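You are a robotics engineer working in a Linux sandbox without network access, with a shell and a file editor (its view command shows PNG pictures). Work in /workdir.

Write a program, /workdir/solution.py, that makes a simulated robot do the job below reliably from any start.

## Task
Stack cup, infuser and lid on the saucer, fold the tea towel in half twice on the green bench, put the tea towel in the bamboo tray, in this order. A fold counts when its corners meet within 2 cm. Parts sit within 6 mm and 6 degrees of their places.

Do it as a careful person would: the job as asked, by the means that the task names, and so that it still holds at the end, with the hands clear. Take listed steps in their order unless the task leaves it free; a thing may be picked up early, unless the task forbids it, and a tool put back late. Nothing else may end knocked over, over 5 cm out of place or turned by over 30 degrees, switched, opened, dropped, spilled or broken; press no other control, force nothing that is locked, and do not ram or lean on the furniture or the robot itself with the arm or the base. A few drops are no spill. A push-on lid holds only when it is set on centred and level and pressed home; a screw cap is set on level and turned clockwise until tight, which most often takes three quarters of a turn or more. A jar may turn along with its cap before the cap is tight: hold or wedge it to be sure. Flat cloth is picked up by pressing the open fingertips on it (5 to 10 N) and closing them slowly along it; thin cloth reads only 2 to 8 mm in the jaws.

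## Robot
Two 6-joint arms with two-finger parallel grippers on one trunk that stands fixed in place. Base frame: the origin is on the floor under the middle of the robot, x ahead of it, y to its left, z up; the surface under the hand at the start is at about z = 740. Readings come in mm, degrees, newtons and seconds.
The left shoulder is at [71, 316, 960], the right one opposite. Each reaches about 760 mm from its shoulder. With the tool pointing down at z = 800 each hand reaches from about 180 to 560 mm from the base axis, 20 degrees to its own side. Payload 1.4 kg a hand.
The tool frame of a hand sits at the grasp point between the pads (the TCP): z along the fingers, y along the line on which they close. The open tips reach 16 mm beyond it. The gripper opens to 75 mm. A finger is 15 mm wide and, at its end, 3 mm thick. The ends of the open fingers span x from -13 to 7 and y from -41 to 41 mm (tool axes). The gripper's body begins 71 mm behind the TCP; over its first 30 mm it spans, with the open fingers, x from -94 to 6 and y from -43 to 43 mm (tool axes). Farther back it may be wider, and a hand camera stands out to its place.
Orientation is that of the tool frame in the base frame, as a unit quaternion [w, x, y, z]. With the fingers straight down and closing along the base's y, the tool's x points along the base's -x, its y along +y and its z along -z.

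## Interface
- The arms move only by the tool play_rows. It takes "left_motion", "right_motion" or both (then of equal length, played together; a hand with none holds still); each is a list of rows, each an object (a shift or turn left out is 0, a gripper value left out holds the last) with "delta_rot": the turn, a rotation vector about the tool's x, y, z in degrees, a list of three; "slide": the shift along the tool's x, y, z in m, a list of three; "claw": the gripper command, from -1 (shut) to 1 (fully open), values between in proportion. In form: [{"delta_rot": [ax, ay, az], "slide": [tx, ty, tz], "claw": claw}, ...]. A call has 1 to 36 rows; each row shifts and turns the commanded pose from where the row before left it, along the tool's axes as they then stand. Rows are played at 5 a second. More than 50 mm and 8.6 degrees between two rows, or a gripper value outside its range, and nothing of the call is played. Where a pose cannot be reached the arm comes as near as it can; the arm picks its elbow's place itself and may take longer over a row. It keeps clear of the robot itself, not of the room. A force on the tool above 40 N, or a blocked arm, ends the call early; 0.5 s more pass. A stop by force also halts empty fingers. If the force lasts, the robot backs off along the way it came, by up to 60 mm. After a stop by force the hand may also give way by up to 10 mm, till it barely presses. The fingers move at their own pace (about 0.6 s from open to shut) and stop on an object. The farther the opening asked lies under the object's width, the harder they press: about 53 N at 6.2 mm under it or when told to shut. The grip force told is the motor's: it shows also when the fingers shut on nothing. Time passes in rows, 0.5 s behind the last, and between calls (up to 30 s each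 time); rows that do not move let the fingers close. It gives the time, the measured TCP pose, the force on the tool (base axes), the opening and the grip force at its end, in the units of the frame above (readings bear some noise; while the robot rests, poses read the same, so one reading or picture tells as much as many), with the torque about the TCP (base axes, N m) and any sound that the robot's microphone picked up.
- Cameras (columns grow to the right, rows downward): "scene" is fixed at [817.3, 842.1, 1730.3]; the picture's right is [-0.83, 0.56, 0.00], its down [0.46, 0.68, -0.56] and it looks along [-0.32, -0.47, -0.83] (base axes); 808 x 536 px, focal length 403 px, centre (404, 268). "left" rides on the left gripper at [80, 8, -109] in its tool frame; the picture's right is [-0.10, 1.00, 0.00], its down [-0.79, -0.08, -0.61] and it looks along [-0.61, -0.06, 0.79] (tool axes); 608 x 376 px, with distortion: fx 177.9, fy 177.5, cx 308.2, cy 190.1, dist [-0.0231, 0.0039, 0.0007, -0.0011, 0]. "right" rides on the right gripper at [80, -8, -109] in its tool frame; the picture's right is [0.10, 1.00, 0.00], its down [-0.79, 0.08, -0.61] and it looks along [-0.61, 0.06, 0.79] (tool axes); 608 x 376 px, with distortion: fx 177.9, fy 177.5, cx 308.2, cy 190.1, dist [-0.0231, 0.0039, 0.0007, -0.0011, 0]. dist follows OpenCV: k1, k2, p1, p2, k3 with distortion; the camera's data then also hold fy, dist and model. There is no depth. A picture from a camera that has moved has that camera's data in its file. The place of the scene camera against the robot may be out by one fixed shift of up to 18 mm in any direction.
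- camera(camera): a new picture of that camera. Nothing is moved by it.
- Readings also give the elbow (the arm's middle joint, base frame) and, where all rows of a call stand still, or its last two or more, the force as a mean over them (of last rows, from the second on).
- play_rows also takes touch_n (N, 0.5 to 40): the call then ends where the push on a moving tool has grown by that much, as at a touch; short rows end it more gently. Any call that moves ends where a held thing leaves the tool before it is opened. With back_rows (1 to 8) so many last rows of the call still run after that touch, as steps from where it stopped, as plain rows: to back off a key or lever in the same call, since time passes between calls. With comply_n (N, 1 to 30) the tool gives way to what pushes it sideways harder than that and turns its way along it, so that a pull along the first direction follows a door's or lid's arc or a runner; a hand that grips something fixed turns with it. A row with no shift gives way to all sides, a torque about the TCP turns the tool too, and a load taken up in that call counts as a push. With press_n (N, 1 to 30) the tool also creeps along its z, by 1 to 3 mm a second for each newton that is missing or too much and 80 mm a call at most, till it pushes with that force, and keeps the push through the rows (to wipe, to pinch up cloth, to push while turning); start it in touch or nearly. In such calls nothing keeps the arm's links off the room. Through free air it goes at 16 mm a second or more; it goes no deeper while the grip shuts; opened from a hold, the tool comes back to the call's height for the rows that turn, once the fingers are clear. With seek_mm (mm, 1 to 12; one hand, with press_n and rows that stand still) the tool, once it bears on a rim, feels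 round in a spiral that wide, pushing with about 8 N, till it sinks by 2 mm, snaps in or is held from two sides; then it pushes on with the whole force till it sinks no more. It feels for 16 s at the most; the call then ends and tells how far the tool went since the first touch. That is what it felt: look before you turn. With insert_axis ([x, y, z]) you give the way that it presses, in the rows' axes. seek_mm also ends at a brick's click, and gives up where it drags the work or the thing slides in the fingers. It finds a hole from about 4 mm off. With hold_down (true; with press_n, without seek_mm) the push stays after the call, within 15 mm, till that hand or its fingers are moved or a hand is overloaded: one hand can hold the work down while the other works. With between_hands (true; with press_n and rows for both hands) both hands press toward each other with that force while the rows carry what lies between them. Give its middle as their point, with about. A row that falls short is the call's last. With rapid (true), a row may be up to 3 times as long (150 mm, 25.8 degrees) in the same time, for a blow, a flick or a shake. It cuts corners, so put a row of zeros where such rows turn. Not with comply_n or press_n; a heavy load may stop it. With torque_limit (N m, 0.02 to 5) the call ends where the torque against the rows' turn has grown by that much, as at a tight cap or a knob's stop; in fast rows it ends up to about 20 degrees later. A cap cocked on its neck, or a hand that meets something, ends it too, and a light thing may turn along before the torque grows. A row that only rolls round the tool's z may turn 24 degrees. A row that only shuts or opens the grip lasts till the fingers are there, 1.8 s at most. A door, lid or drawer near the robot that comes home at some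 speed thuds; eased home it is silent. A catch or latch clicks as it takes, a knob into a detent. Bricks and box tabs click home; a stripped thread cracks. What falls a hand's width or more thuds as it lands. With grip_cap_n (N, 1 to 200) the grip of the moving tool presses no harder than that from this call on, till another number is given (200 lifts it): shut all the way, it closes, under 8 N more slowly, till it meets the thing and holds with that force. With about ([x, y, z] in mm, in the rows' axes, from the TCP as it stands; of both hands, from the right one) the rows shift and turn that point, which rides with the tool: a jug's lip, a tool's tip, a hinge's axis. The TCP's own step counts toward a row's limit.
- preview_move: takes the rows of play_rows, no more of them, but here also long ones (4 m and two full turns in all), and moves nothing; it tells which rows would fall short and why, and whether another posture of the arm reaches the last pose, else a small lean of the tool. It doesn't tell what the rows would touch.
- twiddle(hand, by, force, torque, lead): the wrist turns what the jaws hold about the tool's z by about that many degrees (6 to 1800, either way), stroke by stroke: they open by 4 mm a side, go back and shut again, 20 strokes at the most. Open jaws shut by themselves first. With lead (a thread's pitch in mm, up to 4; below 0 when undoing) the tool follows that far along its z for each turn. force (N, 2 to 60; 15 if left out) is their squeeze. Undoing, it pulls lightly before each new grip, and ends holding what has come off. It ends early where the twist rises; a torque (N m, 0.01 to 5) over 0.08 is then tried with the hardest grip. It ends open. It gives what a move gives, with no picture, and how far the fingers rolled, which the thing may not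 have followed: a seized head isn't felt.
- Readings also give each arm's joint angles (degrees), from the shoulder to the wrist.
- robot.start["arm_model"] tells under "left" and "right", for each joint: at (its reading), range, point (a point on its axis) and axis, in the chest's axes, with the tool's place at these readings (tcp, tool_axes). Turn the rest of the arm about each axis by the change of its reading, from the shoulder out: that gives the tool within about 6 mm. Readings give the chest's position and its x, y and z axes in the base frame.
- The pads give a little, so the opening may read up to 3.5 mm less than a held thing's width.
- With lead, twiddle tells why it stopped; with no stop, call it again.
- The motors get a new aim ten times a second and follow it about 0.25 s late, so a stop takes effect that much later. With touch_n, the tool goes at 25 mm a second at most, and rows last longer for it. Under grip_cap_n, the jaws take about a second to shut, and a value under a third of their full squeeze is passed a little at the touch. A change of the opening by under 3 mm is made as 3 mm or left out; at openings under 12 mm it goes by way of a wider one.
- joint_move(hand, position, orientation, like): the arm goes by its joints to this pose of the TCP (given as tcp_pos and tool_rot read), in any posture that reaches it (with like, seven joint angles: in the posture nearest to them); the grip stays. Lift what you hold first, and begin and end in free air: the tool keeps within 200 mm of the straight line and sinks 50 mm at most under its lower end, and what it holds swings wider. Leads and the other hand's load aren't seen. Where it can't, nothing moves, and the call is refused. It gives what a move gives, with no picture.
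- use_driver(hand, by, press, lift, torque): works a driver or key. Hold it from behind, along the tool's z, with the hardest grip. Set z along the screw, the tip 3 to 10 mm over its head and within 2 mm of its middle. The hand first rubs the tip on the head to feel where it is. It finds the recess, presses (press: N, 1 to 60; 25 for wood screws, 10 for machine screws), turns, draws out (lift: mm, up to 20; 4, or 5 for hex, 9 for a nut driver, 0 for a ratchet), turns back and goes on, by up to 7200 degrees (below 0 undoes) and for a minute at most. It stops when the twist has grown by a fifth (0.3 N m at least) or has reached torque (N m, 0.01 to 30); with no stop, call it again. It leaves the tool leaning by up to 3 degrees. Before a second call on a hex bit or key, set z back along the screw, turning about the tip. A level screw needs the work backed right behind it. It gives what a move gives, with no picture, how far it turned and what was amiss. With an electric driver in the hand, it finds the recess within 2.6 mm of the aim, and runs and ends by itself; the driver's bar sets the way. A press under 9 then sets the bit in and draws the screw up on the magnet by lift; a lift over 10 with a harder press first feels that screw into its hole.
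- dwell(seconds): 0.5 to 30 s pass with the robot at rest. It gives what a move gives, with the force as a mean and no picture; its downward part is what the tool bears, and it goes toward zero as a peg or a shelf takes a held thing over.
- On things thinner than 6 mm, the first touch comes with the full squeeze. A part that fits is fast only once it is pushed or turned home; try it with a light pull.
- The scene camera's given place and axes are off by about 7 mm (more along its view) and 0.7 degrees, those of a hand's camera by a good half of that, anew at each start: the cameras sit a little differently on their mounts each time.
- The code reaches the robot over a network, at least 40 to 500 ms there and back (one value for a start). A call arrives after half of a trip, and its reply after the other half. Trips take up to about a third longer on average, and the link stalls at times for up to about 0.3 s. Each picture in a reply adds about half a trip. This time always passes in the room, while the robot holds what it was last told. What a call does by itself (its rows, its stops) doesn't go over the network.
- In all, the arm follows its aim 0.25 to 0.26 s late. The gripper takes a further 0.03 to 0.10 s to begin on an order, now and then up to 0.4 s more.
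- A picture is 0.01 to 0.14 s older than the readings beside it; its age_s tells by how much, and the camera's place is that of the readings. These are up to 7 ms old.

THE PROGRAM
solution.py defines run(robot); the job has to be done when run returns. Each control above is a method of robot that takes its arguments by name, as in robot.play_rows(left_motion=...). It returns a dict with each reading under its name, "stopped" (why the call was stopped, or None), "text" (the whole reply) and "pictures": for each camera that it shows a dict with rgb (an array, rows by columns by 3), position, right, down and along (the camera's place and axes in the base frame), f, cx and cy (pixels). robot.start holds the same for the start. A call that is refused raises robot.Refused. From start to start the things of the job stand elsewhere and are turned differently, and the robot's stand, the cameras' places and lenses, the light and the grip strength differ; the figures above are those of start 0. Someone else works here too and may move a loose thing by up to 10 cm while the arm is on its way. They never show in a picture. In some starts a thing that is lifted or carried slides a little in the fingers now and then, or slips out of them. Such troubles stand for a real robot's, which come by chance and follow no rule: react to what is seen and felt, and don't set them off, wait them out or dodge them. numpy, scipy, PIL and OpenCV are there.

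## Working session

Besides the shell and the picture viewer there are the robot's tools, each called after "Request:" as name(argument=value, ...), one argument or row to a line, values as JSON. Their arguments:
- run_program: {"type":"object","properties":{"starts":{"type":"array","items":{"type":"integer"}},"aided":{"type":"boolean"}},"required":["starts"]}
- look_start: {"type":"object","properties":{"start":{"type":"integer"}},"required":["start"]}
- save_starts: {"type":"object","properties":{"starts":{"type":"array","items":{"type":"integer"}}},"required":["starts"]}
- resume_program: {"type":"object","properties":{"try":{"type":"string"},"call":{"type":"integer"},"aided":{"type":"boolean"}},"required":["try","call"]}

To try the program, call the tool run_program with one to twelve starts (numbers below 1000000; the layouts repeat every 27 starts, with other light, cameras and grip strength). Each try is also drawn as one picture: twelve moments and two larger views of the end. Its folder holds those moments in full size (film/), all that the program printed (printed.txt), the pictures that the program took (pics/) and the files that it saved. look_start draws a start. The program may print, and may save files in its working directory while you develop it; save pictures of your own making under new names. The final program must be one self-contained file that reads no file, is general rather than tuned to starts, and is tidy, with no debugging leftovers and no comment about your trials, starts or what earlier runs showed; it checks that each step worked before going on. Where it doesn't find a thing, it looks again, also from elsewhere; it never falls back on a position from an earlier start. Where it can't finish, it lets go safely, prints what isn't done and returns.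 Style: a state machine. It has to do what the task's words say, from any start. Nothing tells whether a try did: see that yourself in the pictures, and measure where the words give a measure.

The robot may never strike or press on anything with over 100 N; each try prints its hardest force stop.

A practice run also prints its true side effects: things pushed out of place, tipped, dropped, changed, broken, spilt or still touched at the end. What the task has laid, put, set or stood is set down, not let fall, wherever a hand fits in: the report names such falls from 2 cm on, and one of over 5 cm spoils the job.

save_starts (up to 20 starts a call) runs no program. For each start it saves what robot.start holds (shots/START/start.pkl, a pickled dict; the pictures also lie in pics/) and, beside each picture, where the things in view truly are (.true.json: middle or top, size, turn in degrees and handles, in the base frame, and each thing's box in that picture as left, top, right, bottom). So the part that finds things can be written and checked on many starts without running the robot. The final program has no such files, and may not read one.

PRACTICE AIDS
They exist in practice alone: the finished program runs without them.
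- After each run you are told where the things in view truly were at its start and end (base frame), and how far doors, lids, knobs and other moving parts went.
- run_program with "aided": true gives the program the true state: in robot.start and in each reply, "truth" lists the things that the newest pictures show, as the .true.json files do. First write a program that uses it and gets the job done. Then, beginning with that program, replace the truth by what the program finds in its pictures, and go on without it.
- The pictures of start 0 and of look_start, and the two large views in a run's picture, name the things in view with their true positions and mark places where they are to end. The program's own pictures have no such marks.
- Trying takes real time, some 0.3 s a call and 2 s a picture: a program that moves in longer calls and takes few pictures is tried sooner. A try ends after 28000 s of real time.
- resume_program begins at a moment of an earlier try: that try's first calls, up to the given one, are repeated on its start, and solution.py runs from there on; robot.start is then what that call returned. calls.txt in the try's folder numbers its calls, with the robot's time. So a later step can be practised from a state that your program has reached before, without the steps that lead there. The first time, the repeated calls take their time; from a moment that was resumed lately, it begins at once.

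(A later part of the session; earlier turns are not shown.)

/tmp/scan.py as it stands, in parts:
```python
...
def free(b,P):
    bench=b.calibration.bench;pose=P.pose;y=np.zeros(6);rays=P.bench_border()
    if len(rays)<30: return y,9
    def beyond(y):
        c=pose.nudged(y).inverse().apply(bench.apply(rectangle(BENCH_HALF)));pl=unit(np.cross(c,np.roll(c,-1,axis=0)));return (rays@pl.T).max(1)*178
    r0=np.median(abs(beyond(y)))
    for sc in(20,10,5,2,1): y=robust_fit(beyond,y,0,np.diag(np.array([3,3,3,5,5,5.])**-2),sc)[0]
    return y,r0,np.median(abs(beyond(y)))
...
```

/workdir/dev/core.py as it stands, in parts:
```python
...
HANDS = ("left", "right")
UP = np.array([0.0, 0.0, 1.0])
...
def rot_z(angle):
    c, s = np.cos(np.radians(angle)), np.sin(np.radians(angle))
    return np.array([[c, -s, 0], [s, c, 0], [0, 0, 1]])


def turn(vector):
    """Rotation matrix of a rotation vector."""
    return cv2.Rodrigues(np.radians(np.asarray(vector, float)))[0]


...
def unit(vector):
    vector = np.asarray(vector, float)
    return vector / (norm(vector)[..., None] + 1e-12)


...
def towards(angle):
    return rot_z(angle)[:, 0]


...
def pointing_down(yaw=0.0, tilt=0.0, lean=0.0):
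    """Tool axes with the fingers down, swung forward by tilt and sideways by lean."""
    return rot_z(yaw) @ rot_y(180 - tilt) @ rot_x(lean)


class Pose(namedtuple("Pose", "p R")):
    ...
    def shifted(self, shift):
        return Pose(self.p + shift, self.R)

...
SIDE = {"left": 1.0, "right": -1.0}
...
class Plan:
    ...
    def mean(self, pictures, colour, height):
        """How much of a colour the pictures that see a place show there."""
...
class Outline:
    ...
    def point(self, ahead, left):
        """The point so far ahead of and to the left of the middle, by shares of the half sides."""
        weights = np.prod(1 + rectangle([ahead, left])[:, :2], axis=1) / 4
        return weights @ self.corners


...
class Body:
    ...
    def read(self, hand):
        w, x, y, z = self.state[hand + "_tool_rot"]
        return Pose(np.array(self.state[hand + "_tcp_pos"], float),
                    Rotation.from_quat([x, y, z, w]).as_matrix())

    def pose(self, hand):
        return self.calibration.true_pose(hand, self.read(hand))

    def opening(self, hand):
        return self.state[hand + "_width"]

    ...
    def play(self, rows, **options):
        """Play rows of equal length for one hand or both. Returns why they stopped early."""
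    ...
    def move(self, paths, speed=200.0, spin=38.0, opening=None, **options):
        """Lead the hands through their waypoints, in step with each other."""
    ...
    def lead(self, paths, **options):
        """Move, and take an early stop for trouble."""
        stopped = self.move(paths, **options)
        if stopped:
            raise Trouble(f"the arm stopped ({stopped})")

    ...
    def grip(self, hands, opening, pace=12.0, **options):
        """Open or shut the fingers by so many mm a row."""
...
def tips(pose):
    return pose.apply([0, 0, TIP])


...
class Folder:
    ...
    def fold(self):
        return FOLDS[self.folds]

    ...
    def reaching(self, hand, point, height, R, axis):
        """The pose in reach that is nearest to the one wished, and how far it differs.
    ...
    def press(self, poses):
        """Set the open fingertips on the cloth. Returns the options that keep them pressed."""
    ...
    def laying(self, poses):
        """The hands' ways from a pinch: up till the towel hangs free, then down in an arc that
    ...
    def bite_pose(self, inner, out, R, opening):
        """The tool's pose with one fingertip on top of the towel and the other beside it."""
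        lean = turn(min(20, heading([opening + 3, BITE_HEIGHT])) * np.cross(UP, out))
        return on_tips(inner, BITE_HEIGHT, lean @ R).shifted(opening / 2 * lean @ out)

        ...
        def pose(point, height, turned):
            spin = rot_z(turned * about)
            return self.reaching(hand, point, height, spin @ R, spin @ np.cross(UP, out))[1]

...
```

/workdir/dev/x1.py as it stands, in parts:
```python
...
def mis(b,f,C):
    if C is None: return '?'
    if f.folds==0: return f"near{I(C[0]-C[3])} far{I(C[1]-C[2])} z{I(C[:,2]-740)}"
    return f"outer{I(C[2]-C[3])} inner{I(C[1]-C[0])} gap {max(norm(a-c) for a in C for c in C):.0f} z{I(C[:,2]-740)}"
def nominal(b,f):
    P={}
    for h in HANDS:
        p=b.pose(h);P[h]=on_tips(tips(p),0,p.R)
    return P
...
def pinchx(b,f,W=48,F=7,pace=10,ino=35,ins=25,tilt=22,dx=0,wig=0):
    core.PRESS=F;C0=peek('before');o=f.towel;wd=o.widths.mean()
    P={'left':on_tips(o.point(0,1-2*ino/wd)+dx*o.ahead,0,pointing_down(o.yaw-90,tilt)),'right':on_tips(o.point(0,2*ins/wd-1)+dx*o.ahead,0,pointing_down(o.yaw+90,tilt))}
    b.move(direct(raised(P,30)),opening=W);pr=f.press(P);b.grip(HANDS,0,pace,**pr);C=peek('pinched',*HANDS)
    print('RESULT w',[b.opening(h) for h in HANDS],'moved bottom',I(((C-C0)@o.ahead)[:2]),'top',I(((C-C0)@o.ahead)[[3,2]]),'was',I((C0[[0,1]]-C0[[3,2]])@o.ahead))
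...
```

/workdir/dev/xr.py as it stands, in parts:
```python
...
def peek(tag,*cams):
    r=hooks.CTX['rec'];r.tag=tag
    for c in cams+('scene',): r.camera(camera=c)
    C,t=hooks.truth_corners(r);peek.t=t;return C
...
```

```bash
cd /workdir; cat src/a_geometry.py; cat dev/hooks.py dev/cloth_only.py dev/xr.py dev/x1.py dev/tutil.py dev/build.py dev/rec.py
```

```text
"""Stack a tea set on its saucer, fold a tea towel twice and lay it in the tray.

All lengths are in mm and all angles in degrees. The arms' readings are off by some degrees,
so every picture also refines a model of those errors against the edges of the bench, and all
planning is done in the corrected frame.
"""
from collections import namedtuple

import cv2
import numpy as np
from scipy.ndimage import gaussian_filter1d, map_coordinates, uniform_filter1d
from scipy.spatial.transform import Rotation

HANDS = ("left", "right")
UP = np.array([0.0, 0.0, 1.0])
BENCH_Z = 740.0
BENCH_HALF = np.array([350.0, 600.0])


# ---------------------------------------------------------------------------- geometry

def rot_x(angle):
    c, s = np.cos(np.radians(angle)), np.sin(np.radians(angle))
    return np.array([[1, 0, 0], [0, c, -s], [0, s, c]])


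def rot_y(angle):
    c, s = np.cos(np.radians(angle)), np.sin(np.radians(angle))
    return np.array([[c, 0, s], [0, 1, 0], [-s, 0, c]])


def rot_z(angle):
    c, s = np.cos(np.radians(angle)), np.sin(np.radians(angle))
    return np.array([[c, -s, 0], [s, c, 0], [0, 0, 1]])


def turn(vector):
    """Rotation matrix of a rotation vector."""
    return cv2.Rodrigues(np.radians(np.asarray(vector, float)))[0]


def turn_of(matrix):
    """Rotation vector of a rotation matrix."""
    return Rotation.from_matrix(matrix).as_rotvec(degrees=True)


def norm(vector):
    return np.linalg.norm(vector, axis=-1)


def unit(vector):
    vector = np.asarray(vector, float)
    return vector / (norm(vector)[..., None] + 1e-12)


def heading(vector):
    return np.degrees(np.arctan2(vector[1], vector[0]))


def towards(angle):
    return rot_z(angle)[:, 0]


def wrap(angle):
    return (angle + 180) % 360 - 180


def at(point, height):
    """The point that lies a given height over the bench at this place."""
    return np.array([point[0], point[1], BENCH_Z + height])


def pointing_down(yaw=0.0, tilt=0.0, lean=0.0):
    """Tool axes with the fingers down, swung forward by tilt and sideways by lean."""
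    return rot_z(yaw) @ rot_y(180 - tilt) @ rot_x(lean)


class Pose(namedtuple("Pose", "p R")):
    def __matmul__(self, other):
        return Pose(self.p + self.R @ other.p, self.R @ other.R)

    def inverse(self):
        return Pose(-self.R.T @ self.p, self.R.T)

    def apply(self, points):
        return np.asarray(points, float) @ self.R.T + self.p

    def shifted(self, shift):
        return Pose(self.p + shift, self.R)

    def nudged(self, twist):
        return Pose(self.p + twist[:3], turn(twist[3:6]) @ self.R)

    def twist_to(self, other):
        return np.r_[other.p - self.p, turn_of(other.R @ self.R.T)]


def jacobian(function, x, step=1e-3):
    value = function(x)
    columns = [(function(x + step * e) - value) / step for e in np.eye(len(x))]
    return value, np.array(columns).T


def robust_fit(residuals, start, mean, prior, scale, rounds=4):
    """Minimise Cauchy-weighted residuals under a Gaussian prior (given as information).

    Returns the optimum and the information that the residuals add there."""
    x = np.array(start, float)
    r, J = jacobian(residuals, x)
    for _ in range(rounds):
        weight = 1 / (1 + (r / scale) ** 2) / max(1.0, scale)
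        information = J.T @ (J * weight[:, None])
        x = x - np.linalg.solve(information + prior, J.T @ (weight * r) + prior @ (x - mean))
        r = residuals(x)
    return x, information


# ---------------------------------------------------------------------------- the arms

SIDE = {"left": 1.0, "right": -1.0}
SHOULDER = {hand: np.array([60.0, 300.0 * side, 960.0]) for hand, side in SIDE.items()}
UPPER_ARM, FOREARM, WRIST = 264.0, np.array([-60.0, 0.0, 245.0]), 74.0
TOOL = np.array([44.0, 0.0, 166.3])
JOINT_LOW = np.array([-148.0, -88.0, 2.0, -88.0, 2.0, -118.0])
JOINT_HIGH = np.array([173.0, 118.0, 175.0, 88.0, 178.0, 118.0])
TIP = 16.0
FULL_OPENING = 75.0
CAMERA_MOUNT = {
    hand: Pose(np.array([80.0, 7.9 * side, -109.5]),
               rot_z(-90 + 5.6 * side) @ rot_x(37.76) @ rot_z(179.9))
    for hand, side in SIDE.items()}
FINGER_BALLS = np.array([[-2, 2, 8, 8], [-9, 4, -12, 15], [-18, 10, -36, 22], [-26, 12, -55, 26]])
HAND_BALLS = np.array([[88, 0, -119, 20], [52, 0, -119, 12], [18, 0, -119, 14], [-44, 0, -122, 36],
                       [-20, 18, -84, 30], [-20, -18, -84, 30], [-68, 18, -84, 30],
                       [-68, -18, -84, 30]])
TOOL_BALLS = 2 * len(FINGER_BALLS) + len(HAND_BALLS)


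def forward(hand, q):
    """The tool's pose and a point and axis for each joint."""
    sign = -SIDE[hand]
    R = rot_z(sign * q[0])
    p = SHOULDER[hand]
    points, axes = [p], [sign * UP]
    for link, angle in (([20.0, 0, 0], q[1]), ([0, 0, UPPER_ARM], q[2]), (FOREARM, q[3])):
        p, R = p + R @ link, R @ rot_y(angle)
        points.append(p)
        axes.append(R[:, 1])
    p = p + WRIST * R[:, 2]
    R = R @ rot_x(sign * (q[4] - 90))
    points += [p, p]
    axes += [sign * R[:, 0], sign * R[:, 2]]
    R = R @ rot_z(sign * q[5])
    return Pose(p + R @ TOOL, R), np.array(points), np.array(axes)


def inverse(hand, pose):
    """Joint angles for a tool pose, and by how far the pose lies beyond the arm's length."""
    sign = -SIDE[hand]
    wrist = pose.p - pose.R @ TOOL - SHOULDER[hand]
    azimuth = heading(wrist)
    A = rot_z(-azimuth) @ pose.R
    swing = np.degrees(np.arcsin(np.clip(-A[1, 2], -1, 1)))
    pitch = np.degrees(np.arctan2(A[0, 2], A[2, 2])) % 360
    roll = heading(((rot_y(pitch) @ rot_x(swing)).T @ A)[:, 0])
    out = norm(wrist[:2]) - 20 - WRIST * np.sin(np.radians(pitch))
    rise = wrist[2] - WRIST * np.cos(np.radians(pitch))
    fore, span = norm(FOREARM), np.hypot(out, rise)
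    cosine = (span ** 2 - UPPER_ARM ** 2 - fore ** 2) / (2 * UPPER_ARM * fore)
    bend = np.arccos(np.clip(cosine, -1, 1))
    shoulder = np.degrees(np.arctan2(out, rise)
                          - np.arctan2(fore * np.sin(bend), UPPER_ARM + fore * np.cos(bend)))
    elbow = np.degrees(bend + np.arctan2(-FOREARM[0], FOREARM[2]))
    q = [sign * azimuth, shoulder, elbow, pitch - shoulder - elbow, 90 + sign * swing, sign * roll]
    return np.array(q), span - UPPER_ARM - fore


def in_reach(hand, pose, spare=12.0):
    """Whether the arm can take this pose with some length, and a few degrees, to spare."""
    q, beyond = inverse(hand, pose)
    return beyond < -spare and (q > JOINT_LOW + 6).all() and (q < JOINT_HIGH - 6).all()


def bearing(hand, point):
    return heading(point[:2] - SHOULDER[hand][:2])


def balls(hand, pose, opening):
    """Balls (x, y, z, radius) that cover the fingers, the hand and the arm, in this order."""
    _, points, axes = forward(hand, inverse(hand, pose)[0])
    finger = FINGER_BALLS + [0, opening / 2, 0, 0]
    local = np.vstack([finger, finger * [1, -1, 1, 1], HAND_BALLS])
    steps = np.linspace(0, 1, 5)[:, None]
    arm = np.vstack([points[4] + 70 * SIDE[hand] * axes[4], points[4],
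                     points[3] + steps * (points[2] - points[3]),
                     points[2] + steps * (points[1] - points[2])])
    radii = np.r_[local[:, 3], 38, 40, 45, 45, 50, 60, 60, 60, 45, 42, 42, 45]
    return np.c_[np.vstack([pose.apply(local[:, :3]), arm]), radii]


def gravity_torques(hand, q):
    """What the links' weight asks of the four middle joints, in N m."""
    tool, points, axes = forward(hand, q)
    centres = np.array([*((points[1:4] + points[2:5]) / 2), points[4] + 54 * tool.R[:, 2]])
    weights = 9.81e-3 * np.array([1.24, 0.85, 0.46, 1.1])
    arms = np.array([weights[j:] @ (centres[j:] - points[j + 1]) for j in range(4)])
    return arms[:, 0] * axes[1:5, 1] - arms[:, 1] * axes[1:5, 0]
"""Development only: notes and truth."""
import numpy as np
CTX={}
def truth_corners(r):
    t=g=None
    for p in r.pics[::-1][:3]:
        T=p.get('truth')
        if not T: continue
        T={a['name']:a for a in (T['things'] if isinstance(T,dict) else T)}
        t=t or T.get('tea towel');g=g or T.get('green bench')
    if g: CTX['top']=np.array(g['top'],float)
    if t and 'top' in CTX: return r.body.calibration.bench.apply(np.array(t['own_corners'])-CTX['top']),t
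    return None,None
def I(a): return str(np.round(np.asarray(a,float)).astype(int).tolist()).replace(' ','')
def fmt(a):
    if isinstance(a,(float,np.floating)): return f'{a:.2f}'
    if hasattr(a,'corners'): return f'{I(a.middle[:2])} yaw {a.yaw:.1f} d{I(a.depths)} w{I(a.widths)}'
    if isinstance(a,(np.ndarray,list,tuple)):
        try: return str(np.round(np.asarray(a,float),1).tolist()).replace(' ','')
        except Exception: return str(a)
    return str(a)
def state(r,o=None):
    C,t=truth_corners(r)
    if C is None: return ''
    n=np.linalg.norm;gap=max(n(a-b) for a in C for b in C)
    if gap<120: s=f'GAP {gap:.1f} {I((C-C.mean(0)))} at {I(C.mean(0))}'
    elif n(C[0]-C[3])<120: s=f'HALF {I(C[0]-C[3])} {I(C[1]-C[2])} at {I(C[[3,2],:2])}'
    elif o is not None: s=f'err {I((o.corners-C)[:,:2])}'
    else: s=I(C)
    return f" || {s} top {t['top_z']}"
def pack(o):
    f=lambda k:('part',k.name) if hasattr(k,'seat') else k
    return {k:({f(a):b for a,b in v.items()} if isinstance(v,dict) else v) for k,v in vars(o).items() if k not in('body','stacker','folder','robot')}
def note(*a):
    r=CTX.get('rec');tag=str(a[0])
    if r is not None: r.tag=tag.lstrip('!')
    if r is not None and 'objects' in CTX:
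        import copy;b,*rest=CTX['objects']
        r.states[len(r.log)]=copy.deepcopy((b.calibration.x,b.calibration.P,b.chroma,[pack(o) for o in rest]),{id(p):p for p in CTX.get('keep',())})
    if CTX.get('quiet'): return
    if r is None: return print(*map(fmt,a))
    line=' '.join([f"[{len(r.log)} {r.last['t']:.0f}]",*map(fmt,a)])
    if tag[0]=='!' and CTX.get('peek'):
        for c in CTX['peek']: r.camera(camera=c)
        line+=state(r)
    elif tag in('towel','PINCHED'): line+=state(r,a[-1])
    open('notes.txt','a').write(line+'\n')
    if tag.isupper(): print(line if tag!='PINCHED' else ' '.join(line.split()[:5]))
import sys;sys.path.insert(0,'/workdir/dev')
from core import *
from rec import Rec
import hooks,traceback
def run(robot):
    r=Rec(robot);hooks.CTX.update(rec=r,peek=['scene']);b=r.body=Body(r);s=Stacker(b);f=Folder(b,s);hooks.CTX['objects']=[b,s,f]
    def again(step,n=3):
        for k in range(n):
            try: return step()
            except Trouble as t:
                note('TROUBLE',t)
                if k==n-1: raise
                f.survey()
    try:
        from tutil import shot,true_foot,NAMES
        import os,core;T=shot(int(os.getcwd().split('start')[-1])%27)[1]
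        for n,k in NAMES.items(): s.where[getattr(core,k)]=upright(b.calibration.bench.apply(true_foot(T,n)-T['green bench']['top']))
        s.handle=T['infuser cup']['yaw']
        b.travel({h:Pose(np.array([400,300.*SIDE[h],950]),pointing_down(15*SIDE[h],28)) for h in HANDS},s.blocks(),75);f.look();f.survey()
        for k in range(3):
            sh=f.shift_needed()
            if not sh.any(): break
            f.slide(sh);f.survey()
        for k in (0,1):
            f.lay(again(f.pinch));f.survey();note('FOLDED',f.towel,hooks.state(r))
        f.put_in_tray(*again(f.bite));f.look()
    except Exception: traceback.print_exc(file=sys.stdout)
    r.save()
"""Resume experiments: queue.txt lines = dict(run=..., call=..., do='function', ...)"""
import sys,pickle,glob;sys.path.insert(0,'/workdir/dev')
from core import *
import core,hooks,traceback
from rec import Rec
from hooks import I
def variant():
    import fcntl
    with open('/workdir/dev/queue.txt','r+') as f:
        fcntl.flock(f,fcntl.LOCK_EX);L=f.read().split('\n');f.seek(0);f.truncate();f.write('\n'.join(L[1:]))
    print('VARIANT',L[0]);return eval(L[0])
def restore(robot,run,call):
    S=pickle.load(open(f'/workdir/runs/{run}/states.pkl','rb'));x,P,chroma,objs=S[max(k for k in S if k<=call)]
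    r=Rec(robot);b=r.body=Body.__new__(Body);b.robot=r;b.state=robot.start;b.chroma=chroma;r.log=[None]*call
    b.calibration=Calibration([0,0]);b.calibration.x=x;b.calibration.P=P
    s=Stacker(b);f=Folder(b,s);parts={('part',p.name):p for p in STACK}
    for o,a in zip((s,f),objs): vars(o).update({k:({parts.get(i,i):j for i,j in v.items()} if isinstance(v,dict) else v) for k,v in a.items()})
    hooks.CTX.update(rec=r,peek=['scene'],objects=[b,s,f]);return r,b,s,f
def peek(tag,*cams):
    r=hooks.CTX['rec'];r.tag=tag
    for c in cams+('scene',): r.camera(camera=c)
    C,t=hooks.truth_corners(r);peek.t=t;return C
def launch(robot,table):
    v=variant();r,b,s,f=restore(robot,v.pop('run'),v.pop('call'))
    try: table[v.pop('do')](b,f,**v)
    except Exception: traceback.print_exc(file=sys.stdout)
    r.save()
from xr import *
def mis(b,f,C):
    if C is None: return '?'
    if f.folds==0: return f"near{I(C[0]-C[3])} far{I(C[1]-C[2])} z{I(C[:,2]-740)}"
    return f"outer{I(C[2]-C[3])} inner{I(C[1]-C[0])} gap {max(norm(a-c) for a in C for c in C):.0f} z{I(C[:,2]-740)}"
def nominal(b,f):
    P={}
    for h in HANDS:
        p=b.pose(h);P[h]=on_tips(tips(p),0,p.R)
    return P
def steps(b,f,cams=()):
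    paths=f.laying(nominal(b,f))[1]
    for k in range(8):
        b.lead({h:[p[k]] for h,p in paths.items()},speed=120);C=peek(f's{k}',*cams);print(k,len(b.robot.log),[I(tips(b.pose(h))) for h in HANDS],[b.opening(h) for h in HANDS],mis(b,f,C),I(C[:,1-f.folds]))
    b.grip(HANDS,30 if f.folds else 45);print('open',mis(b,f,peek('open',*cams)))
    b.move({h:[b.pose(h).shifted(10*f.fold.way-45*b.pose(h).R[:,2])] for h in HANDS},speed=150);print('off',mis(b,f,peek('off',*cams)),peek.t['top_z'])
def lay(b,f,L=None,speed=120,trail=None,apart=None,extra=(),cams=(),top=True):
    if L: core.LAYING=L
    F=list(core.FOLDS);k=f.folds
    if trail is not None: F[k]=F[k]._replace(trail=trail)
    if apart is not None: F[k]=F[k]._replace(apart=apart)
    core.FOLDS=F
    paths=f.laying(nominal(b,f))[1];n=len(paths['left'])
    for i,j in((0,3),(3,n-1),(n-1,n)):
        b.lead({h:p[i:j] for h,p in paths.items()},speed=speed);C=peek(f's{j}',*cams);print(j,len(b.robot.log),[I(tips(b.pose(h))) for h in HANDS],mis(b,f,C),I(C[:,1-f.folds]))
    for e in extra:
        b.lead({h:[b.pose(h).shifted(e*f.fold.way)] for h in HANDS},speed=speed);C=peek('extra');print('extra',mis(b,f,C),I(C[:,1-f.folds]))
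    b.grip(HANDS,30 if f.folds else 45)
    b.move({h:[b.pose(h).shifted(10*f.fold.way-45*b.pose(h).R[:,2])] for h in HANDS},speed=150);print('off',mis(b,f,peek('off',*HANDS)),peek.t['top_z'])
def chain(b,f,back=0,steps=(),release=30):
    """lay with the end moved back, then steps (drag, height, lean left, lean right)"""
    P=nominal(b,f);paths=f.laying(P)[1];fold=f.fold;yaw=f.towel.yaw
    paths={h:p[:2]+[f.reaching(h,tips(q)-back*fold.way,tips(q)[2]-740,q.R,fold.axis)[1] for q in p[2:]] for h,p in paths.items()}
    b.lead({h:p[:3] for h,p in paths.items()},speed=120);b.lead({h:p[3:] for h,p in paths.items()},speed=120)
    C=peek('laid');print([I(tips(b.pose(h))) for h in HANDS],mis(b,f,C));T={h:tips(paths[h][-1]) for h in HANDS}
    for d,z,*leans in steps:
        for share in(.15,1):
            G={h:f.reaching(h,T[h]+share*d*fold.way,z,turn(l*fold.axis)@rot_z(-yaw)@P[h].R,fold.axis) for h,l in zip(HANDS,leans)}
            st=b.move({h:[g[1]] for h,g in G.items()},speed=80)
        T={h:T[h]+d*fold.way for h in HANDS};C=peek('step')
        print((d,z,*leans),st or '',[round(g[0]) for g in G.values()],[I(tips(b.pose(h))) for h in HANDS],[b.opening(h) for h in HANDS],mis(b,f,C))
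    b.grip(HANDS,release)
    b.move({h:[b.pose(h).shifted(10*f.fold.way-45*b.pose(h).R[:,2])] for h in HANDS},speed=150);print('off',mis(b,f,peek('off',*HANDS)),peek.t['top_z'])
def pinchx(b,f,W=48,F=7,pace=10,ino=35,ins=25,tilt=22,dx=0,wig=0):
    core.PRESS=F;C0=peek('before');o=f.towel;wd=o.widths.mean()
    P={'left':on_tips(o.point(0,1-2*ino/wd)+dx*o.ahead,0,pointing_down(o.yaw-90,tilt)),'right':on_tips(o.point(0,2*ins/wd-1)+dx*o.ahead,0,pointing_down(o.yaw+90,tilt))}
    b.move(direct(raised(P,30)),opening=W);pr=f.press(P);b.grip(HANDS,0,pace,**pr);C=peek('pinched',*HANDS)
    print('RESULT w',[b.opening(h) for h in HANDS],'moved bottom',I(((C-C0)@o.ahead)[:2]),'top',I(((C-C0)@o.ahead)[[3,2]]),'was',I((C0[[0,1]]-C0[[3,2]])@o.ahead))
def run(robot): launch(robot,globals())
import sys,pickle,json,time;sys.path.insert(0,'/workdir/dev')
from core import *
np.set_printoptions(precision=2,suppress=True,linewidth=200)
def campose(p):
    u,_,v=np.linalg.svd(np.c_[p['right'],p['down'],p['along']]);return Pose(np.array(p['position']),u@v)
def readpose(st,h,p=None):
    R=Rotation.from_quat(st[h+'_tool_rot'],scalar_first=True).as_matrix()
    return Pose(np.array(st[h+'_tcp_pos']),R)
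def shot(s):
    d=pickle.load(open(f'/workdir/shots/{s}/start.pkl','rb'));T={}
    for c in['scene','left','right']:
        T.update({x['name']:x for x in json.load(open(f'/workdir/shots/{s}/pics/000_{c}.true.json'))['things']})
    return d,T
def tr(r):
    t=r['truth'] if isinstance(r,dict) and 'truth' in r else r;t=t['things'] if isinstance(t,dict) and 'things' in t else t
    return {x['name']:x for x in t}
def grid(ims,cols,name='/tmp/a.png',k=1):
    ims=[np.clip(i,0,255).astype(np.uint8) for i in ims];h=max(i.shape[0] for i in ims);w=max(i.shape[1] for i in ims)
    ims=[np.pad(i if i.ndim==3 else np.dstack([i]*3),((0,h-i.shape[0]),(0,w-i.shape[1]),(0,0))) for i in ims]
    while len(ims)%cols: ims.append(ims[0]*0)
    m=np.vstack([np.hstack(ims[i:i+cols]) for i in range(0,len(ims),cols)])
    if k!=1: m=cv2.resize(m,None,fx=k,fy=k,interpolation=cv2.INTER_AREA if k<1 else cv2.INTER_CUBIC)
    cv2.imwrite(name,m[...,::-1])
def dots(im,uv,col=(255,0,0),r=1):
    for u in np.reshape(uv,(-1,2)): cv2.circle(im,(int(round(np.clip(u[0],-999,9999))),int(round(np.clip(u[1],-999,9999)))),r,col,-1)
NAMES={'saucer':'SAUCER','infuser cup':'CUP','cup lid':'LID','steel infuser':'INFUSER'}
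def true_foot(T,n):
    c=np.array(T[n]['centre'],float);c[2]=T[n]['foot_top_z'][0]
    return c-15*towards(T[n]['yaw']) if n=='infuser cup' else c
def replay(run):
    import glob
    d=pickle.load(open(sorted(glob.glob(f'/workdir/runs/{run}*/data.pkl'),key=len)[0],'rb'));st=d['start']
    class R:pass
    r=R();r.start=st;b=Body(r)
    for p in d['pics']:
        b.state=p['state'];yield b,p,b.develop(p['cam'],p)
def overlay(P,part,pose,k=4,half=70,reach=3,true=None):
    c=P.project(pose.apply([[0,0,part.height/2]]))[0].astype(int);o=c-half
    im=np.pad(np.clip(P.rgb*1.3,0,255).astype(np.uint8),((200,200),(200,200),(0,0)))[o[1]+200:o[1]+200+2*half,o[0]+200:o[0]+200+2*half]
    im=cv2.resize(im,None,fx=k,fy=k,interpolation=cv2.INTER_CUBIC);f=lambda uv:(uv-o+.5)*k-.5
    dots(im,f(P.project(pose.apply(part.contour(P,pose)))),(255,255,0),1)
    if part.mouth: dots(im,f(P.project(pose.apply(rings(part.mouth,step=2)))),(255,255,0),1)
    dots(im,f(part.edges(P,pose,reach)[1]),(255,0,0),1)
    return np.ascontiguousarray(im[::-1,::-1])
import glob,sys,re
src=''.join(open(f).read() for f in sorted(glob.glob('/workdir/src/[a-z]_*.py')))
open('/workdir/dev/core.py','w').write(src+'\nfrom hooks import note\n')
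if len(sys.argv)>1:
    import ast
    lines=src.split('\n');drop=set()
    for n in ast.walk(ast.parse(src)):
        if isinstance(n,ast.Expr) and isinstance(n.value,ast.Call) and getattr(n.value.func,'id','')=='note': drop|=set(range(n.lineno-1,n.end_lineno))
    open('/workdir/solution.py','w').write('\n'.join(l for i,l in enumerate(lines) if i not in drop))
"""Recorder proxy for experiments."""
import pickle,time,numpy as np
class Rec:
    def __init__(s,robot):
        s.r=robot;s.start=robot.start;s.Refused=robot.Refused;s.log=[];s.pics=[];s.last=robot.start;s.tag='';s.truth=robot.start.get('truth');s.t0=time.time();s.body=None;s.states={}
    def __getattr__(s,name):
        f=getattr(s.r,name)
        def g(**k):
            r=f(**k)
            if 'truth' in r: s.truth=r['truth']
            if 't' in r: s.last=r
            s.log.append((name,k,{a:b for a,b in r.items() if a!='pictures'},s.tag))
            if name=='camera':
                c=k['camera'];p=dict(r['pictures'][c]);p.update(cam=c,tag=s.tag,call=len(s.log),truth=r.get('truth'),state={a:b for a,b in s.last.items() if a not in('pictures','truth')})
                if s.body is not None: p['x']=s.body.calibration.x.copy();p['P']=s.body.calibration.P.copy();p['chroma']=dict(s.body.chroma)
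                s.pics.append(p)
            return r
        return g
    def things(s):
        t=s.truth;t=t['things'] if isinstance(t,dict) and 'things' in t else t
        return {x['name']:x for x in t}
    def show(s,tag,*hands):
        r=s.last;o=f"[{len(s.log)}] {tag} t={r['t']} real={time.time()-s.t0:.0f}"
        for h in hands: o+=f" | {h[0]} {s.body.pose(h).p.round(1)} F={r[h+'_wrist_force']} w={r[h+'_width']} g={r[h+'_grasp_force']}"
        print(o,r['stopped'] or '')
    def save(s): pickle.dump(s.states,open('states.pkl','wb'));pickle.dump({'log':s.log,'pics':s.pics,'start':s.start},open('data.pkl','wb'))
```

```bash
cd /workdir
cat /tmp/vs.py; grep -n "" runs/053_start5/notes.txt | cut -c1-220 | tail -32; cat solution.py
```

```text
# vs RUNS calls cols : towel crops by call number (rectified top view for scene; flipped for hands)
import sys,glob;sys.path.insert(0,'/workdir/dev')
from tutil import *
ims=[]
for run,calls in zip(sys.argv[1].split(','),sys.argv[2].split('/')):
    d=pickle.load(open(sorted(glob.glob(f'/workdir/runs/{run}*/data.pkl'),key=len)[0],'rb'))
    for c in calls.split(','):
        cam=c[0] if c[0] in 'slr' else None;n=int(c.lstrip('slr'))
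        p=min([p for p in d['pics'] if cam is None or p['cam'][0]==cam],key=lambda p:abs(p['call']-n));im=np.clip(np.array(p['rgb'])*1.2,0,255).astype(np.uint8)
        if p['cam']=='scene':
            t=tr(p['truth']).get('tea towel') if p['truth'] else None;c=Picture(p,campose(p)).project(np.array([t['centre']]))[0].astype(int) if t else np.array([400,268])
            im=np.pad(im,((100,100),(100,100),(0,0)))[c[1]+35:c[1]+165,c[0]+10:c[0]+190];im=cv2.resize(im,(400,290),interpolation=cv2.INTER_CUBIC)
        else: im=np.ascontiguousarray(im[::-1,::-1][86:376,104:504])
        cv2.putText(im,f"{run} {p['cam'][0]}{p['call']} {p['tag']}",(5,14),0,.5,(255,255,0),1);ims.append(im)
grid(ims,int(sys.argv[3]))
29:[51 82] laying [0.0,0.0,0.0,0.0,0.0,0.0,0.0,0.0,0.0,0.0,0.0,0.0,2.0,2.0,2.0,4.1,6.2,6.2]
30:[51 82] plan 0 [0.0,0.0] 1.26 42.20 56.93
31:[57 88] towel [469,-14] yaw -5.7 d[325,330] w[233,219] || HALF [-7,-2,-4] [-5,-3,-2] at [[325,113],[639,80]] top 765.0
32:[57 88] aim left [475.7,63.0,740.0] [-0.3,-0.8,0.0]
33:[57 88] aim right [461.7,-102.1,740.0] [0.1,-0.0,0.0]
34:[63 99] pressed [-0.6,-0.4,4.4] [-0.1,0.4,4.1]
35:[67 103] PINCHED [2.2,2.2] [0.5,2.0] [470,-12] yaw -5.0 d[290,291] w[221,222] || HALF [-23,-1,-4] [1,-2,-1] at [[360,110],[619,87]] top 769.0
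36:[69 114] TROUBLE the pinch did not take the towel
37:[74 118] towel [463,-12] yaw -2.3 d[305,314] w[225,228] || HALF [-22,-3,-3] [0,-3,-2] at [[333,107],[620,90]] top 757.0
38:[74 118] tray [448,-322] yaw -0.1 d[299,298] w[224,225]
39:[74 118] skew left 0 0 0
40:[74 118] skew right 0 0 0
41:[74 118] laying [0.0,0.0,0.0,0.0,0.0,0.0,0.0,0.0,0.0,0.0,0.0,0.0,2.0,2.0,2.0,4.1,6.2,6.2]
42:[74 118] plan 0 [0.0,0.0] 1.26 42.20 55.58
43:[80 124] towel [463,-12] yaw -2.8 d[309,316] w[225,220] || HALF [-22,-3,-3] [0,-3,-2] at [[334,107],[620,90]] top 757.0
44:[80 124] aim left [466.4,63.8,740.0] [0.7,-0.8,0.0]
45:[80 124] aim right [460.3,-99.3,740.0] [0.6,-0.2,0.0]
46:[84 133] pressed [-0.6,-0.2,4.7] [0.3,0.7,4.3]
47:[88 141] PINCHED [3.7,6.3] [8.1,-7.0] [465,-11] yaw -1.4 d[282,296] w[209,222] || HALF [-43,-3,-4] [6,-5,-1] at [[363,100],[606,97]] top 762.0
48:[88 141] laying [0.0,0.0,0.0,0.0,0.0,0.0,0.0,0.0,0.0,0.0,0.0,0.0,2.0,2.0,2.0,4.1,6.2,6.2]
49:[89 147] top [3.0,4.4]
50:[91 152] down [466.4,61.7,747.5] [464.5,-95.6,751.0]
51:[98 165] towel [380,-23] yaw -28.7 d[164,208] w[252,322] || err [[16,-13],[13,-231],[214,-38],[0,44]] top 776.0
52:[98 165] tray [447,-322] yaw -0.1 d[299,299] w[222,224]
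53:[98 165] FOLDED [380,-23] yaw -28.7 d[164,208] w[252,322]  || [[221,-85,738],[359,39,741],[342,110,741],[355,82,745]] top 776.0
54:[104 165] TROUBLE no free way for the arm
55:[109 172] towel [381,-23] yaw -30.0 d[170,207] w[255,318] || err [[11,-10],[14,-229],[218,-44],[6,44]] top 776.0
56:[109 172] tray [448,-322] yaw -0.0 d[298,298] w[224,224]
57:[115 172] TROUBLE no free way for the arm
58:[120 178] towel [381,-23] yaw -29.8 d[169,209] w[255,317] || err [[12,-10],[14,-230],[217,-44],[4,45]] top 776.0
59:[120 178] tray [448,-322] yaw 0.0 d[298,298] w[223,223]
60:[126 178] TROUBLE no free way for the arm
import sys;sys.path.insert(0,'/workdir/dev')
from x1 import run
```

```bash
cd /workdir; python3 /tmp/vs.py 053_start5,054 l55,l65,r66,s67/l68,r69 3; cat runs/05[4-7]*/printed.txt | cut -c1-200
```

```text
VARIANT dict(run='053_start5',call=57,do='pinchx',F=20)
RESULT w [4.4, 2.6] moved bottom [25,-11] top [36,-24] was [-7,-5]
VARIANT dict(run='053_start5',call=57,do='pinchx',F=3,pace=4)
RESULT w [1.9, 2.2] moved bottom [1,-4] top [19,-17] was [-7,-5]
VARIANT dict(run='053_start5',call=57,do='pinchx',W=58,F=10,ino=15,ins=10)
RESULT w [4.8, 3.0] moved bottom [24,-16] top [31,-46] was [-7,-5]
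VARIANT dict(run='053_start5',call=57,do='pinchx',W=40,F=10)
RESULT w [1.9, 1.9] moved bottom [5,-6] top [19,-17] was [-7,-5]
```

View /tmp/a.png

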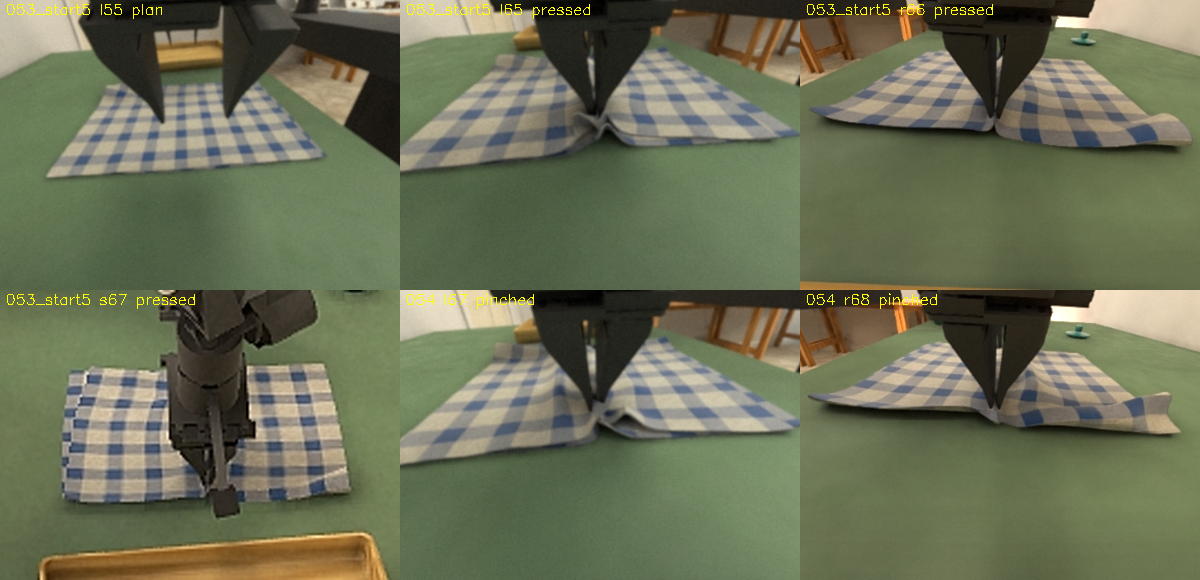

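```bash
cd /workdir; python3 - <<'E'
s=open('dev/x1.py').read()
s=s.replace("def run(robot)",'''def pl(b,f,**k):
    pinchx(b,f,**k);paths=f.laying(nominal(b,f))[1]
    b.lead({h:p[:3] for h,p in paths.items()},speed=120);w=[b.opening(h) for h in HANDS];b.lead({h:p[3:-2] for h,p in paths.items()},speed=120);b.lead({h:p[-2:] for h,p in paths.items()},speed=70)
    b.grip(HANDS,26);b.move({h:[b.pose(h).shifted(10*f.fold.way-45*b.pose(h).R[:,2])] for h in HANDS},speed=150);print('off',w,mis(b,f,peek('off',*HANDS)),peek.t['top_z'])
def endover(b,f,a=36,ino=22,ins=35,tilt=22,F=7,far=460,trail=15,out=13):
    core.PRESS=F;C0=peek('before');o=f.towel;wd=o.widths.mean();u=o.ahead
    inner={'left':o.point(-1,1-2*ino/wd)+a*u,'right':o.point(-1,2*ins/wd-1)+a*u}
    R={h:pointing_down(o.yaw-90*SIDE[h],tilt) for h in HANDS};core.BITE_HEIGHT=3.
    bp=lambda h,w:f.bite_pose(inner[h],-u,R[h],w).shifted(-3*UP)
    b.lead({h:[bp(h,a+out).shifted(60*UP)] for h in HANDS},opening=a+out);pr=f.press({h:bp(h,a+out) for h in HANDS});peek('pressed',*HANDS)
    for _ in range(5):
        rows={}
        for h in HANDS:
            ws=np.linspace(b.opening(h),0,12);P=[bp(h,max(w,6)) for w in ws];rows[h]=list(map(row,P,P[1:],ws[1:]))+[{}]*2
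        if not b.play(rows,**pr): break
    C=peek('bitten',*HANDS);print(len(b.robot.log),'w',[b.opening(h) for h in HANDS],I(C-C0))
    T={h:tips(b.pose(h)) for h in HANDS};m=(T['left']+T['right'])/2;off={h:rot_z(-o.yaw)@(T[h]-m) for h in HANDS}
    def st(x,z,l=0): return {h:f.reaching(h,np.array([x,m[1],0])+off[h]+1.5*unit(off[h]),z,turn(l*towards(90))@pointing_down(-90*SIDE[h],tilt),towards(90))[1] for h in HANDS}
    def go(*S,speed=100): S=[st(*s) for s in S];b.lead({h:[s[h] for s in S] for h in HANDS},speed=speed)
    go((m[0]-10,60),(m[0]-40,125),(far-240,125));C=peek('back',*HANDS);print(len(b.robot.log),[I(tips(b.pose(h))) for h in HANDS],I(C))
    x=C[[1,2],0].mean()
    go((x-156,130),(x-95,100,trail/2),(x-50,50,trail),(x-a+4,12,trail));C=peek('over',*HANDS);print(len(b.robot.log),[I(tips(b.pose(h))) for h in HANDS],I(C))
    b.grip(HANDS,50,8);C=peek('open',*HANDS);print(len(b.robot.log),I(C))
    b.move({h:[b.pose(h).shifted(45*f.fold.way+0*UP),b.pose(h).shifted(55*f.fold.way+60*UP)] for h in HANDS},speed=80);print('off',mis(b,f,peek('off',*HANDS)),peek.t['top_z'])
def run(robot)''')
open('dev/x1.py','w').write(s)
open('dev/queue.txt','w').write("dict(run='053_start5',call=57,do='endover')\ndict(run='053_start5',call=57,do='pl',F=20)\ndict(run='053_start5',call=57,do='pl',F=12)\n")
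E
python3 dev/build.py
```

```text
(no output)
```

Request:
resume_program(
  try="053_start5",
  call=57,
  aided=true,
)

```text
start 5: the program ran to its end; ended at 137 s after 29 calls; force stops 0; side effects: none; picture: runs/058_start5/film.png
truly, at the start (base frame, mm): saucer middle [473.0, 415.0, 748.0], turned -103.0 degrees; infuser cup middle [319.0, 376.0, 776.0], turned 65.0 degrees; steel infuser middle [652.0, 495.0, 769.0], turned -136.0 degrees; cup lid middle [688.0, 261.0, 755.0], turned -98.0 degrees; tea towel middle [427.0, 63.0, 741.0], its own corners [[295.0, -177.0, 741.0], [604.0, -150.0, 741.0], [561.0, 306.0, 741.0], [249.0, 275.0, 743.0]], 99% lying open; green bench top [595.0, 50.0, 740.0], turned -90.0 degrees; linen tray top [445.0, -320.0, 745.0], turned -90.0 degrees; bamboo tray middle [445.0, -320.0, 755.0], turned -90.0 degrees
truly, at the end (base frame, mm): saucer middle [473.0, 415.0, 748.0], turned -103.0 degrees; infuser cup middle [319.0, 376.0, 776.0], turned 65.0 degrees; cup lid middle [688.0, 261.0, 755.0], turned -98.0 degrees; tea towel middle [399.0, -18.0, 744.0], its own corners [[441.0, 106.0, 748.0], [454.0, 93.0, 741.0], [456.0, 96.0, 743.0], [451.0, 111.0, 741.0]], 27% lying open; green bench top [595.0, 50.0, 740.0], turned -90.0 degrees; linen tray top [445.0, -320.0, 745.0], turned -90.0 degrees; bamboo tray middle [445.0, -320.0, 755.0], turned -90.0 degrees
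VARIANT dict(run='053_start5',call=57,do='endover')
70 w [3.0, 3.3] [[36,-15,4],[-9,3,0],[-8,1,0],[23,-19,16]]
74 ['[218,90,861]', '[216,-75,863]'] [[216,99,863],[452,92,741],[455,94,743],[217,95,880]]
78 ['[420,90,757]', '[423,-78,752]'] [[418,98,757],[454,89,741],[458,91,743],[422,96,774]]
82 [[403,97,779],[454,91,741],[457,94,743],[449,105,766]]
off outer[5,-15,2] inner[13,-13,-7] gap 20 z[8,1,3,1] 762.0
```

Request:
resume_program(
  try="053_start5",
  call=57,
  aided=true,
)

```text
start 5: the program ran to its end; ended at 124 s after 20 calls; force stops 0; side effects: none; picture: runs/059_start5/film.png
truly, at the start (base frame, mm): saucer middle [473.0, 415.0, 748.0], turned -103.0 degrees; infuser cup middle [319.0, 376.0, 776.0], turned 65.0 degrees; steel infuser middle [652.0, 495.0, 769.0], turned -136.0 degrees; cup lid middle [688.0, 261.0, 755.0], turned -98.0 degrees; tea towel middle [427.0, 63.0, 741.0], its own corners [[295.0, -177.0, 741.0], [604.0, -150.0, 741.0], [561.0, 306.0, 741.0], [249.0, 275.0, 743.0]], 99% lying open; green bench top [595.0, 50.0, 740.0], turned -90.0 degrees; linen tray top [445.0, -320.0, 745.0], turned -90.0 degrees; bamboo tray middle [445.0, -320.0, 755.0], turned -90.0 degrees
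truly, at the end (base frame, mm): saucer middle [473.0, 415.0, 748.0], turned -103.0 degrees; steel infuser middle [652.0, 495.0, 769.0], turned -136.0 degrees; cup lid middle [688.0, 261.0, 755.0], turned -98.0 degrees; tea towel middle [401.0, -9.0, 747.0], its own corners [[321.0, 105.0, 742.0], [338.0, 96.0, 742.0], [344.0, 103.0, 741.0], [337.0, 109.0, 748.0]], 27% lying open; green bench top [595.0, 50.0, 740.0], turned -90.0 degrees; linen tray top [445.0, -320.0, 745.0], turned -90.0 degrees; bamboo tray middle [445.0, -320.0, 755.0], turned -90.0 degrees
VARIANT dict(run='053_start5',call=57,do='pl',F=20)
RESULT w [6.3, 3.0] moved bottom [25,-13] top [28,-16] was [-7,-5]
off [2.2, 2.2] outer[7,-6,-7] inner[17,-9,0] gap 23 z[2,2,1,8] 768.0
```

```bash
cd /workdir; python3 /tmp/vs.py 058 l68,r69,s70,l72,r73,s74,l76,r77,s78,l80,r81,s82,l84,r85,s86 3
```

```text
(no output)
```

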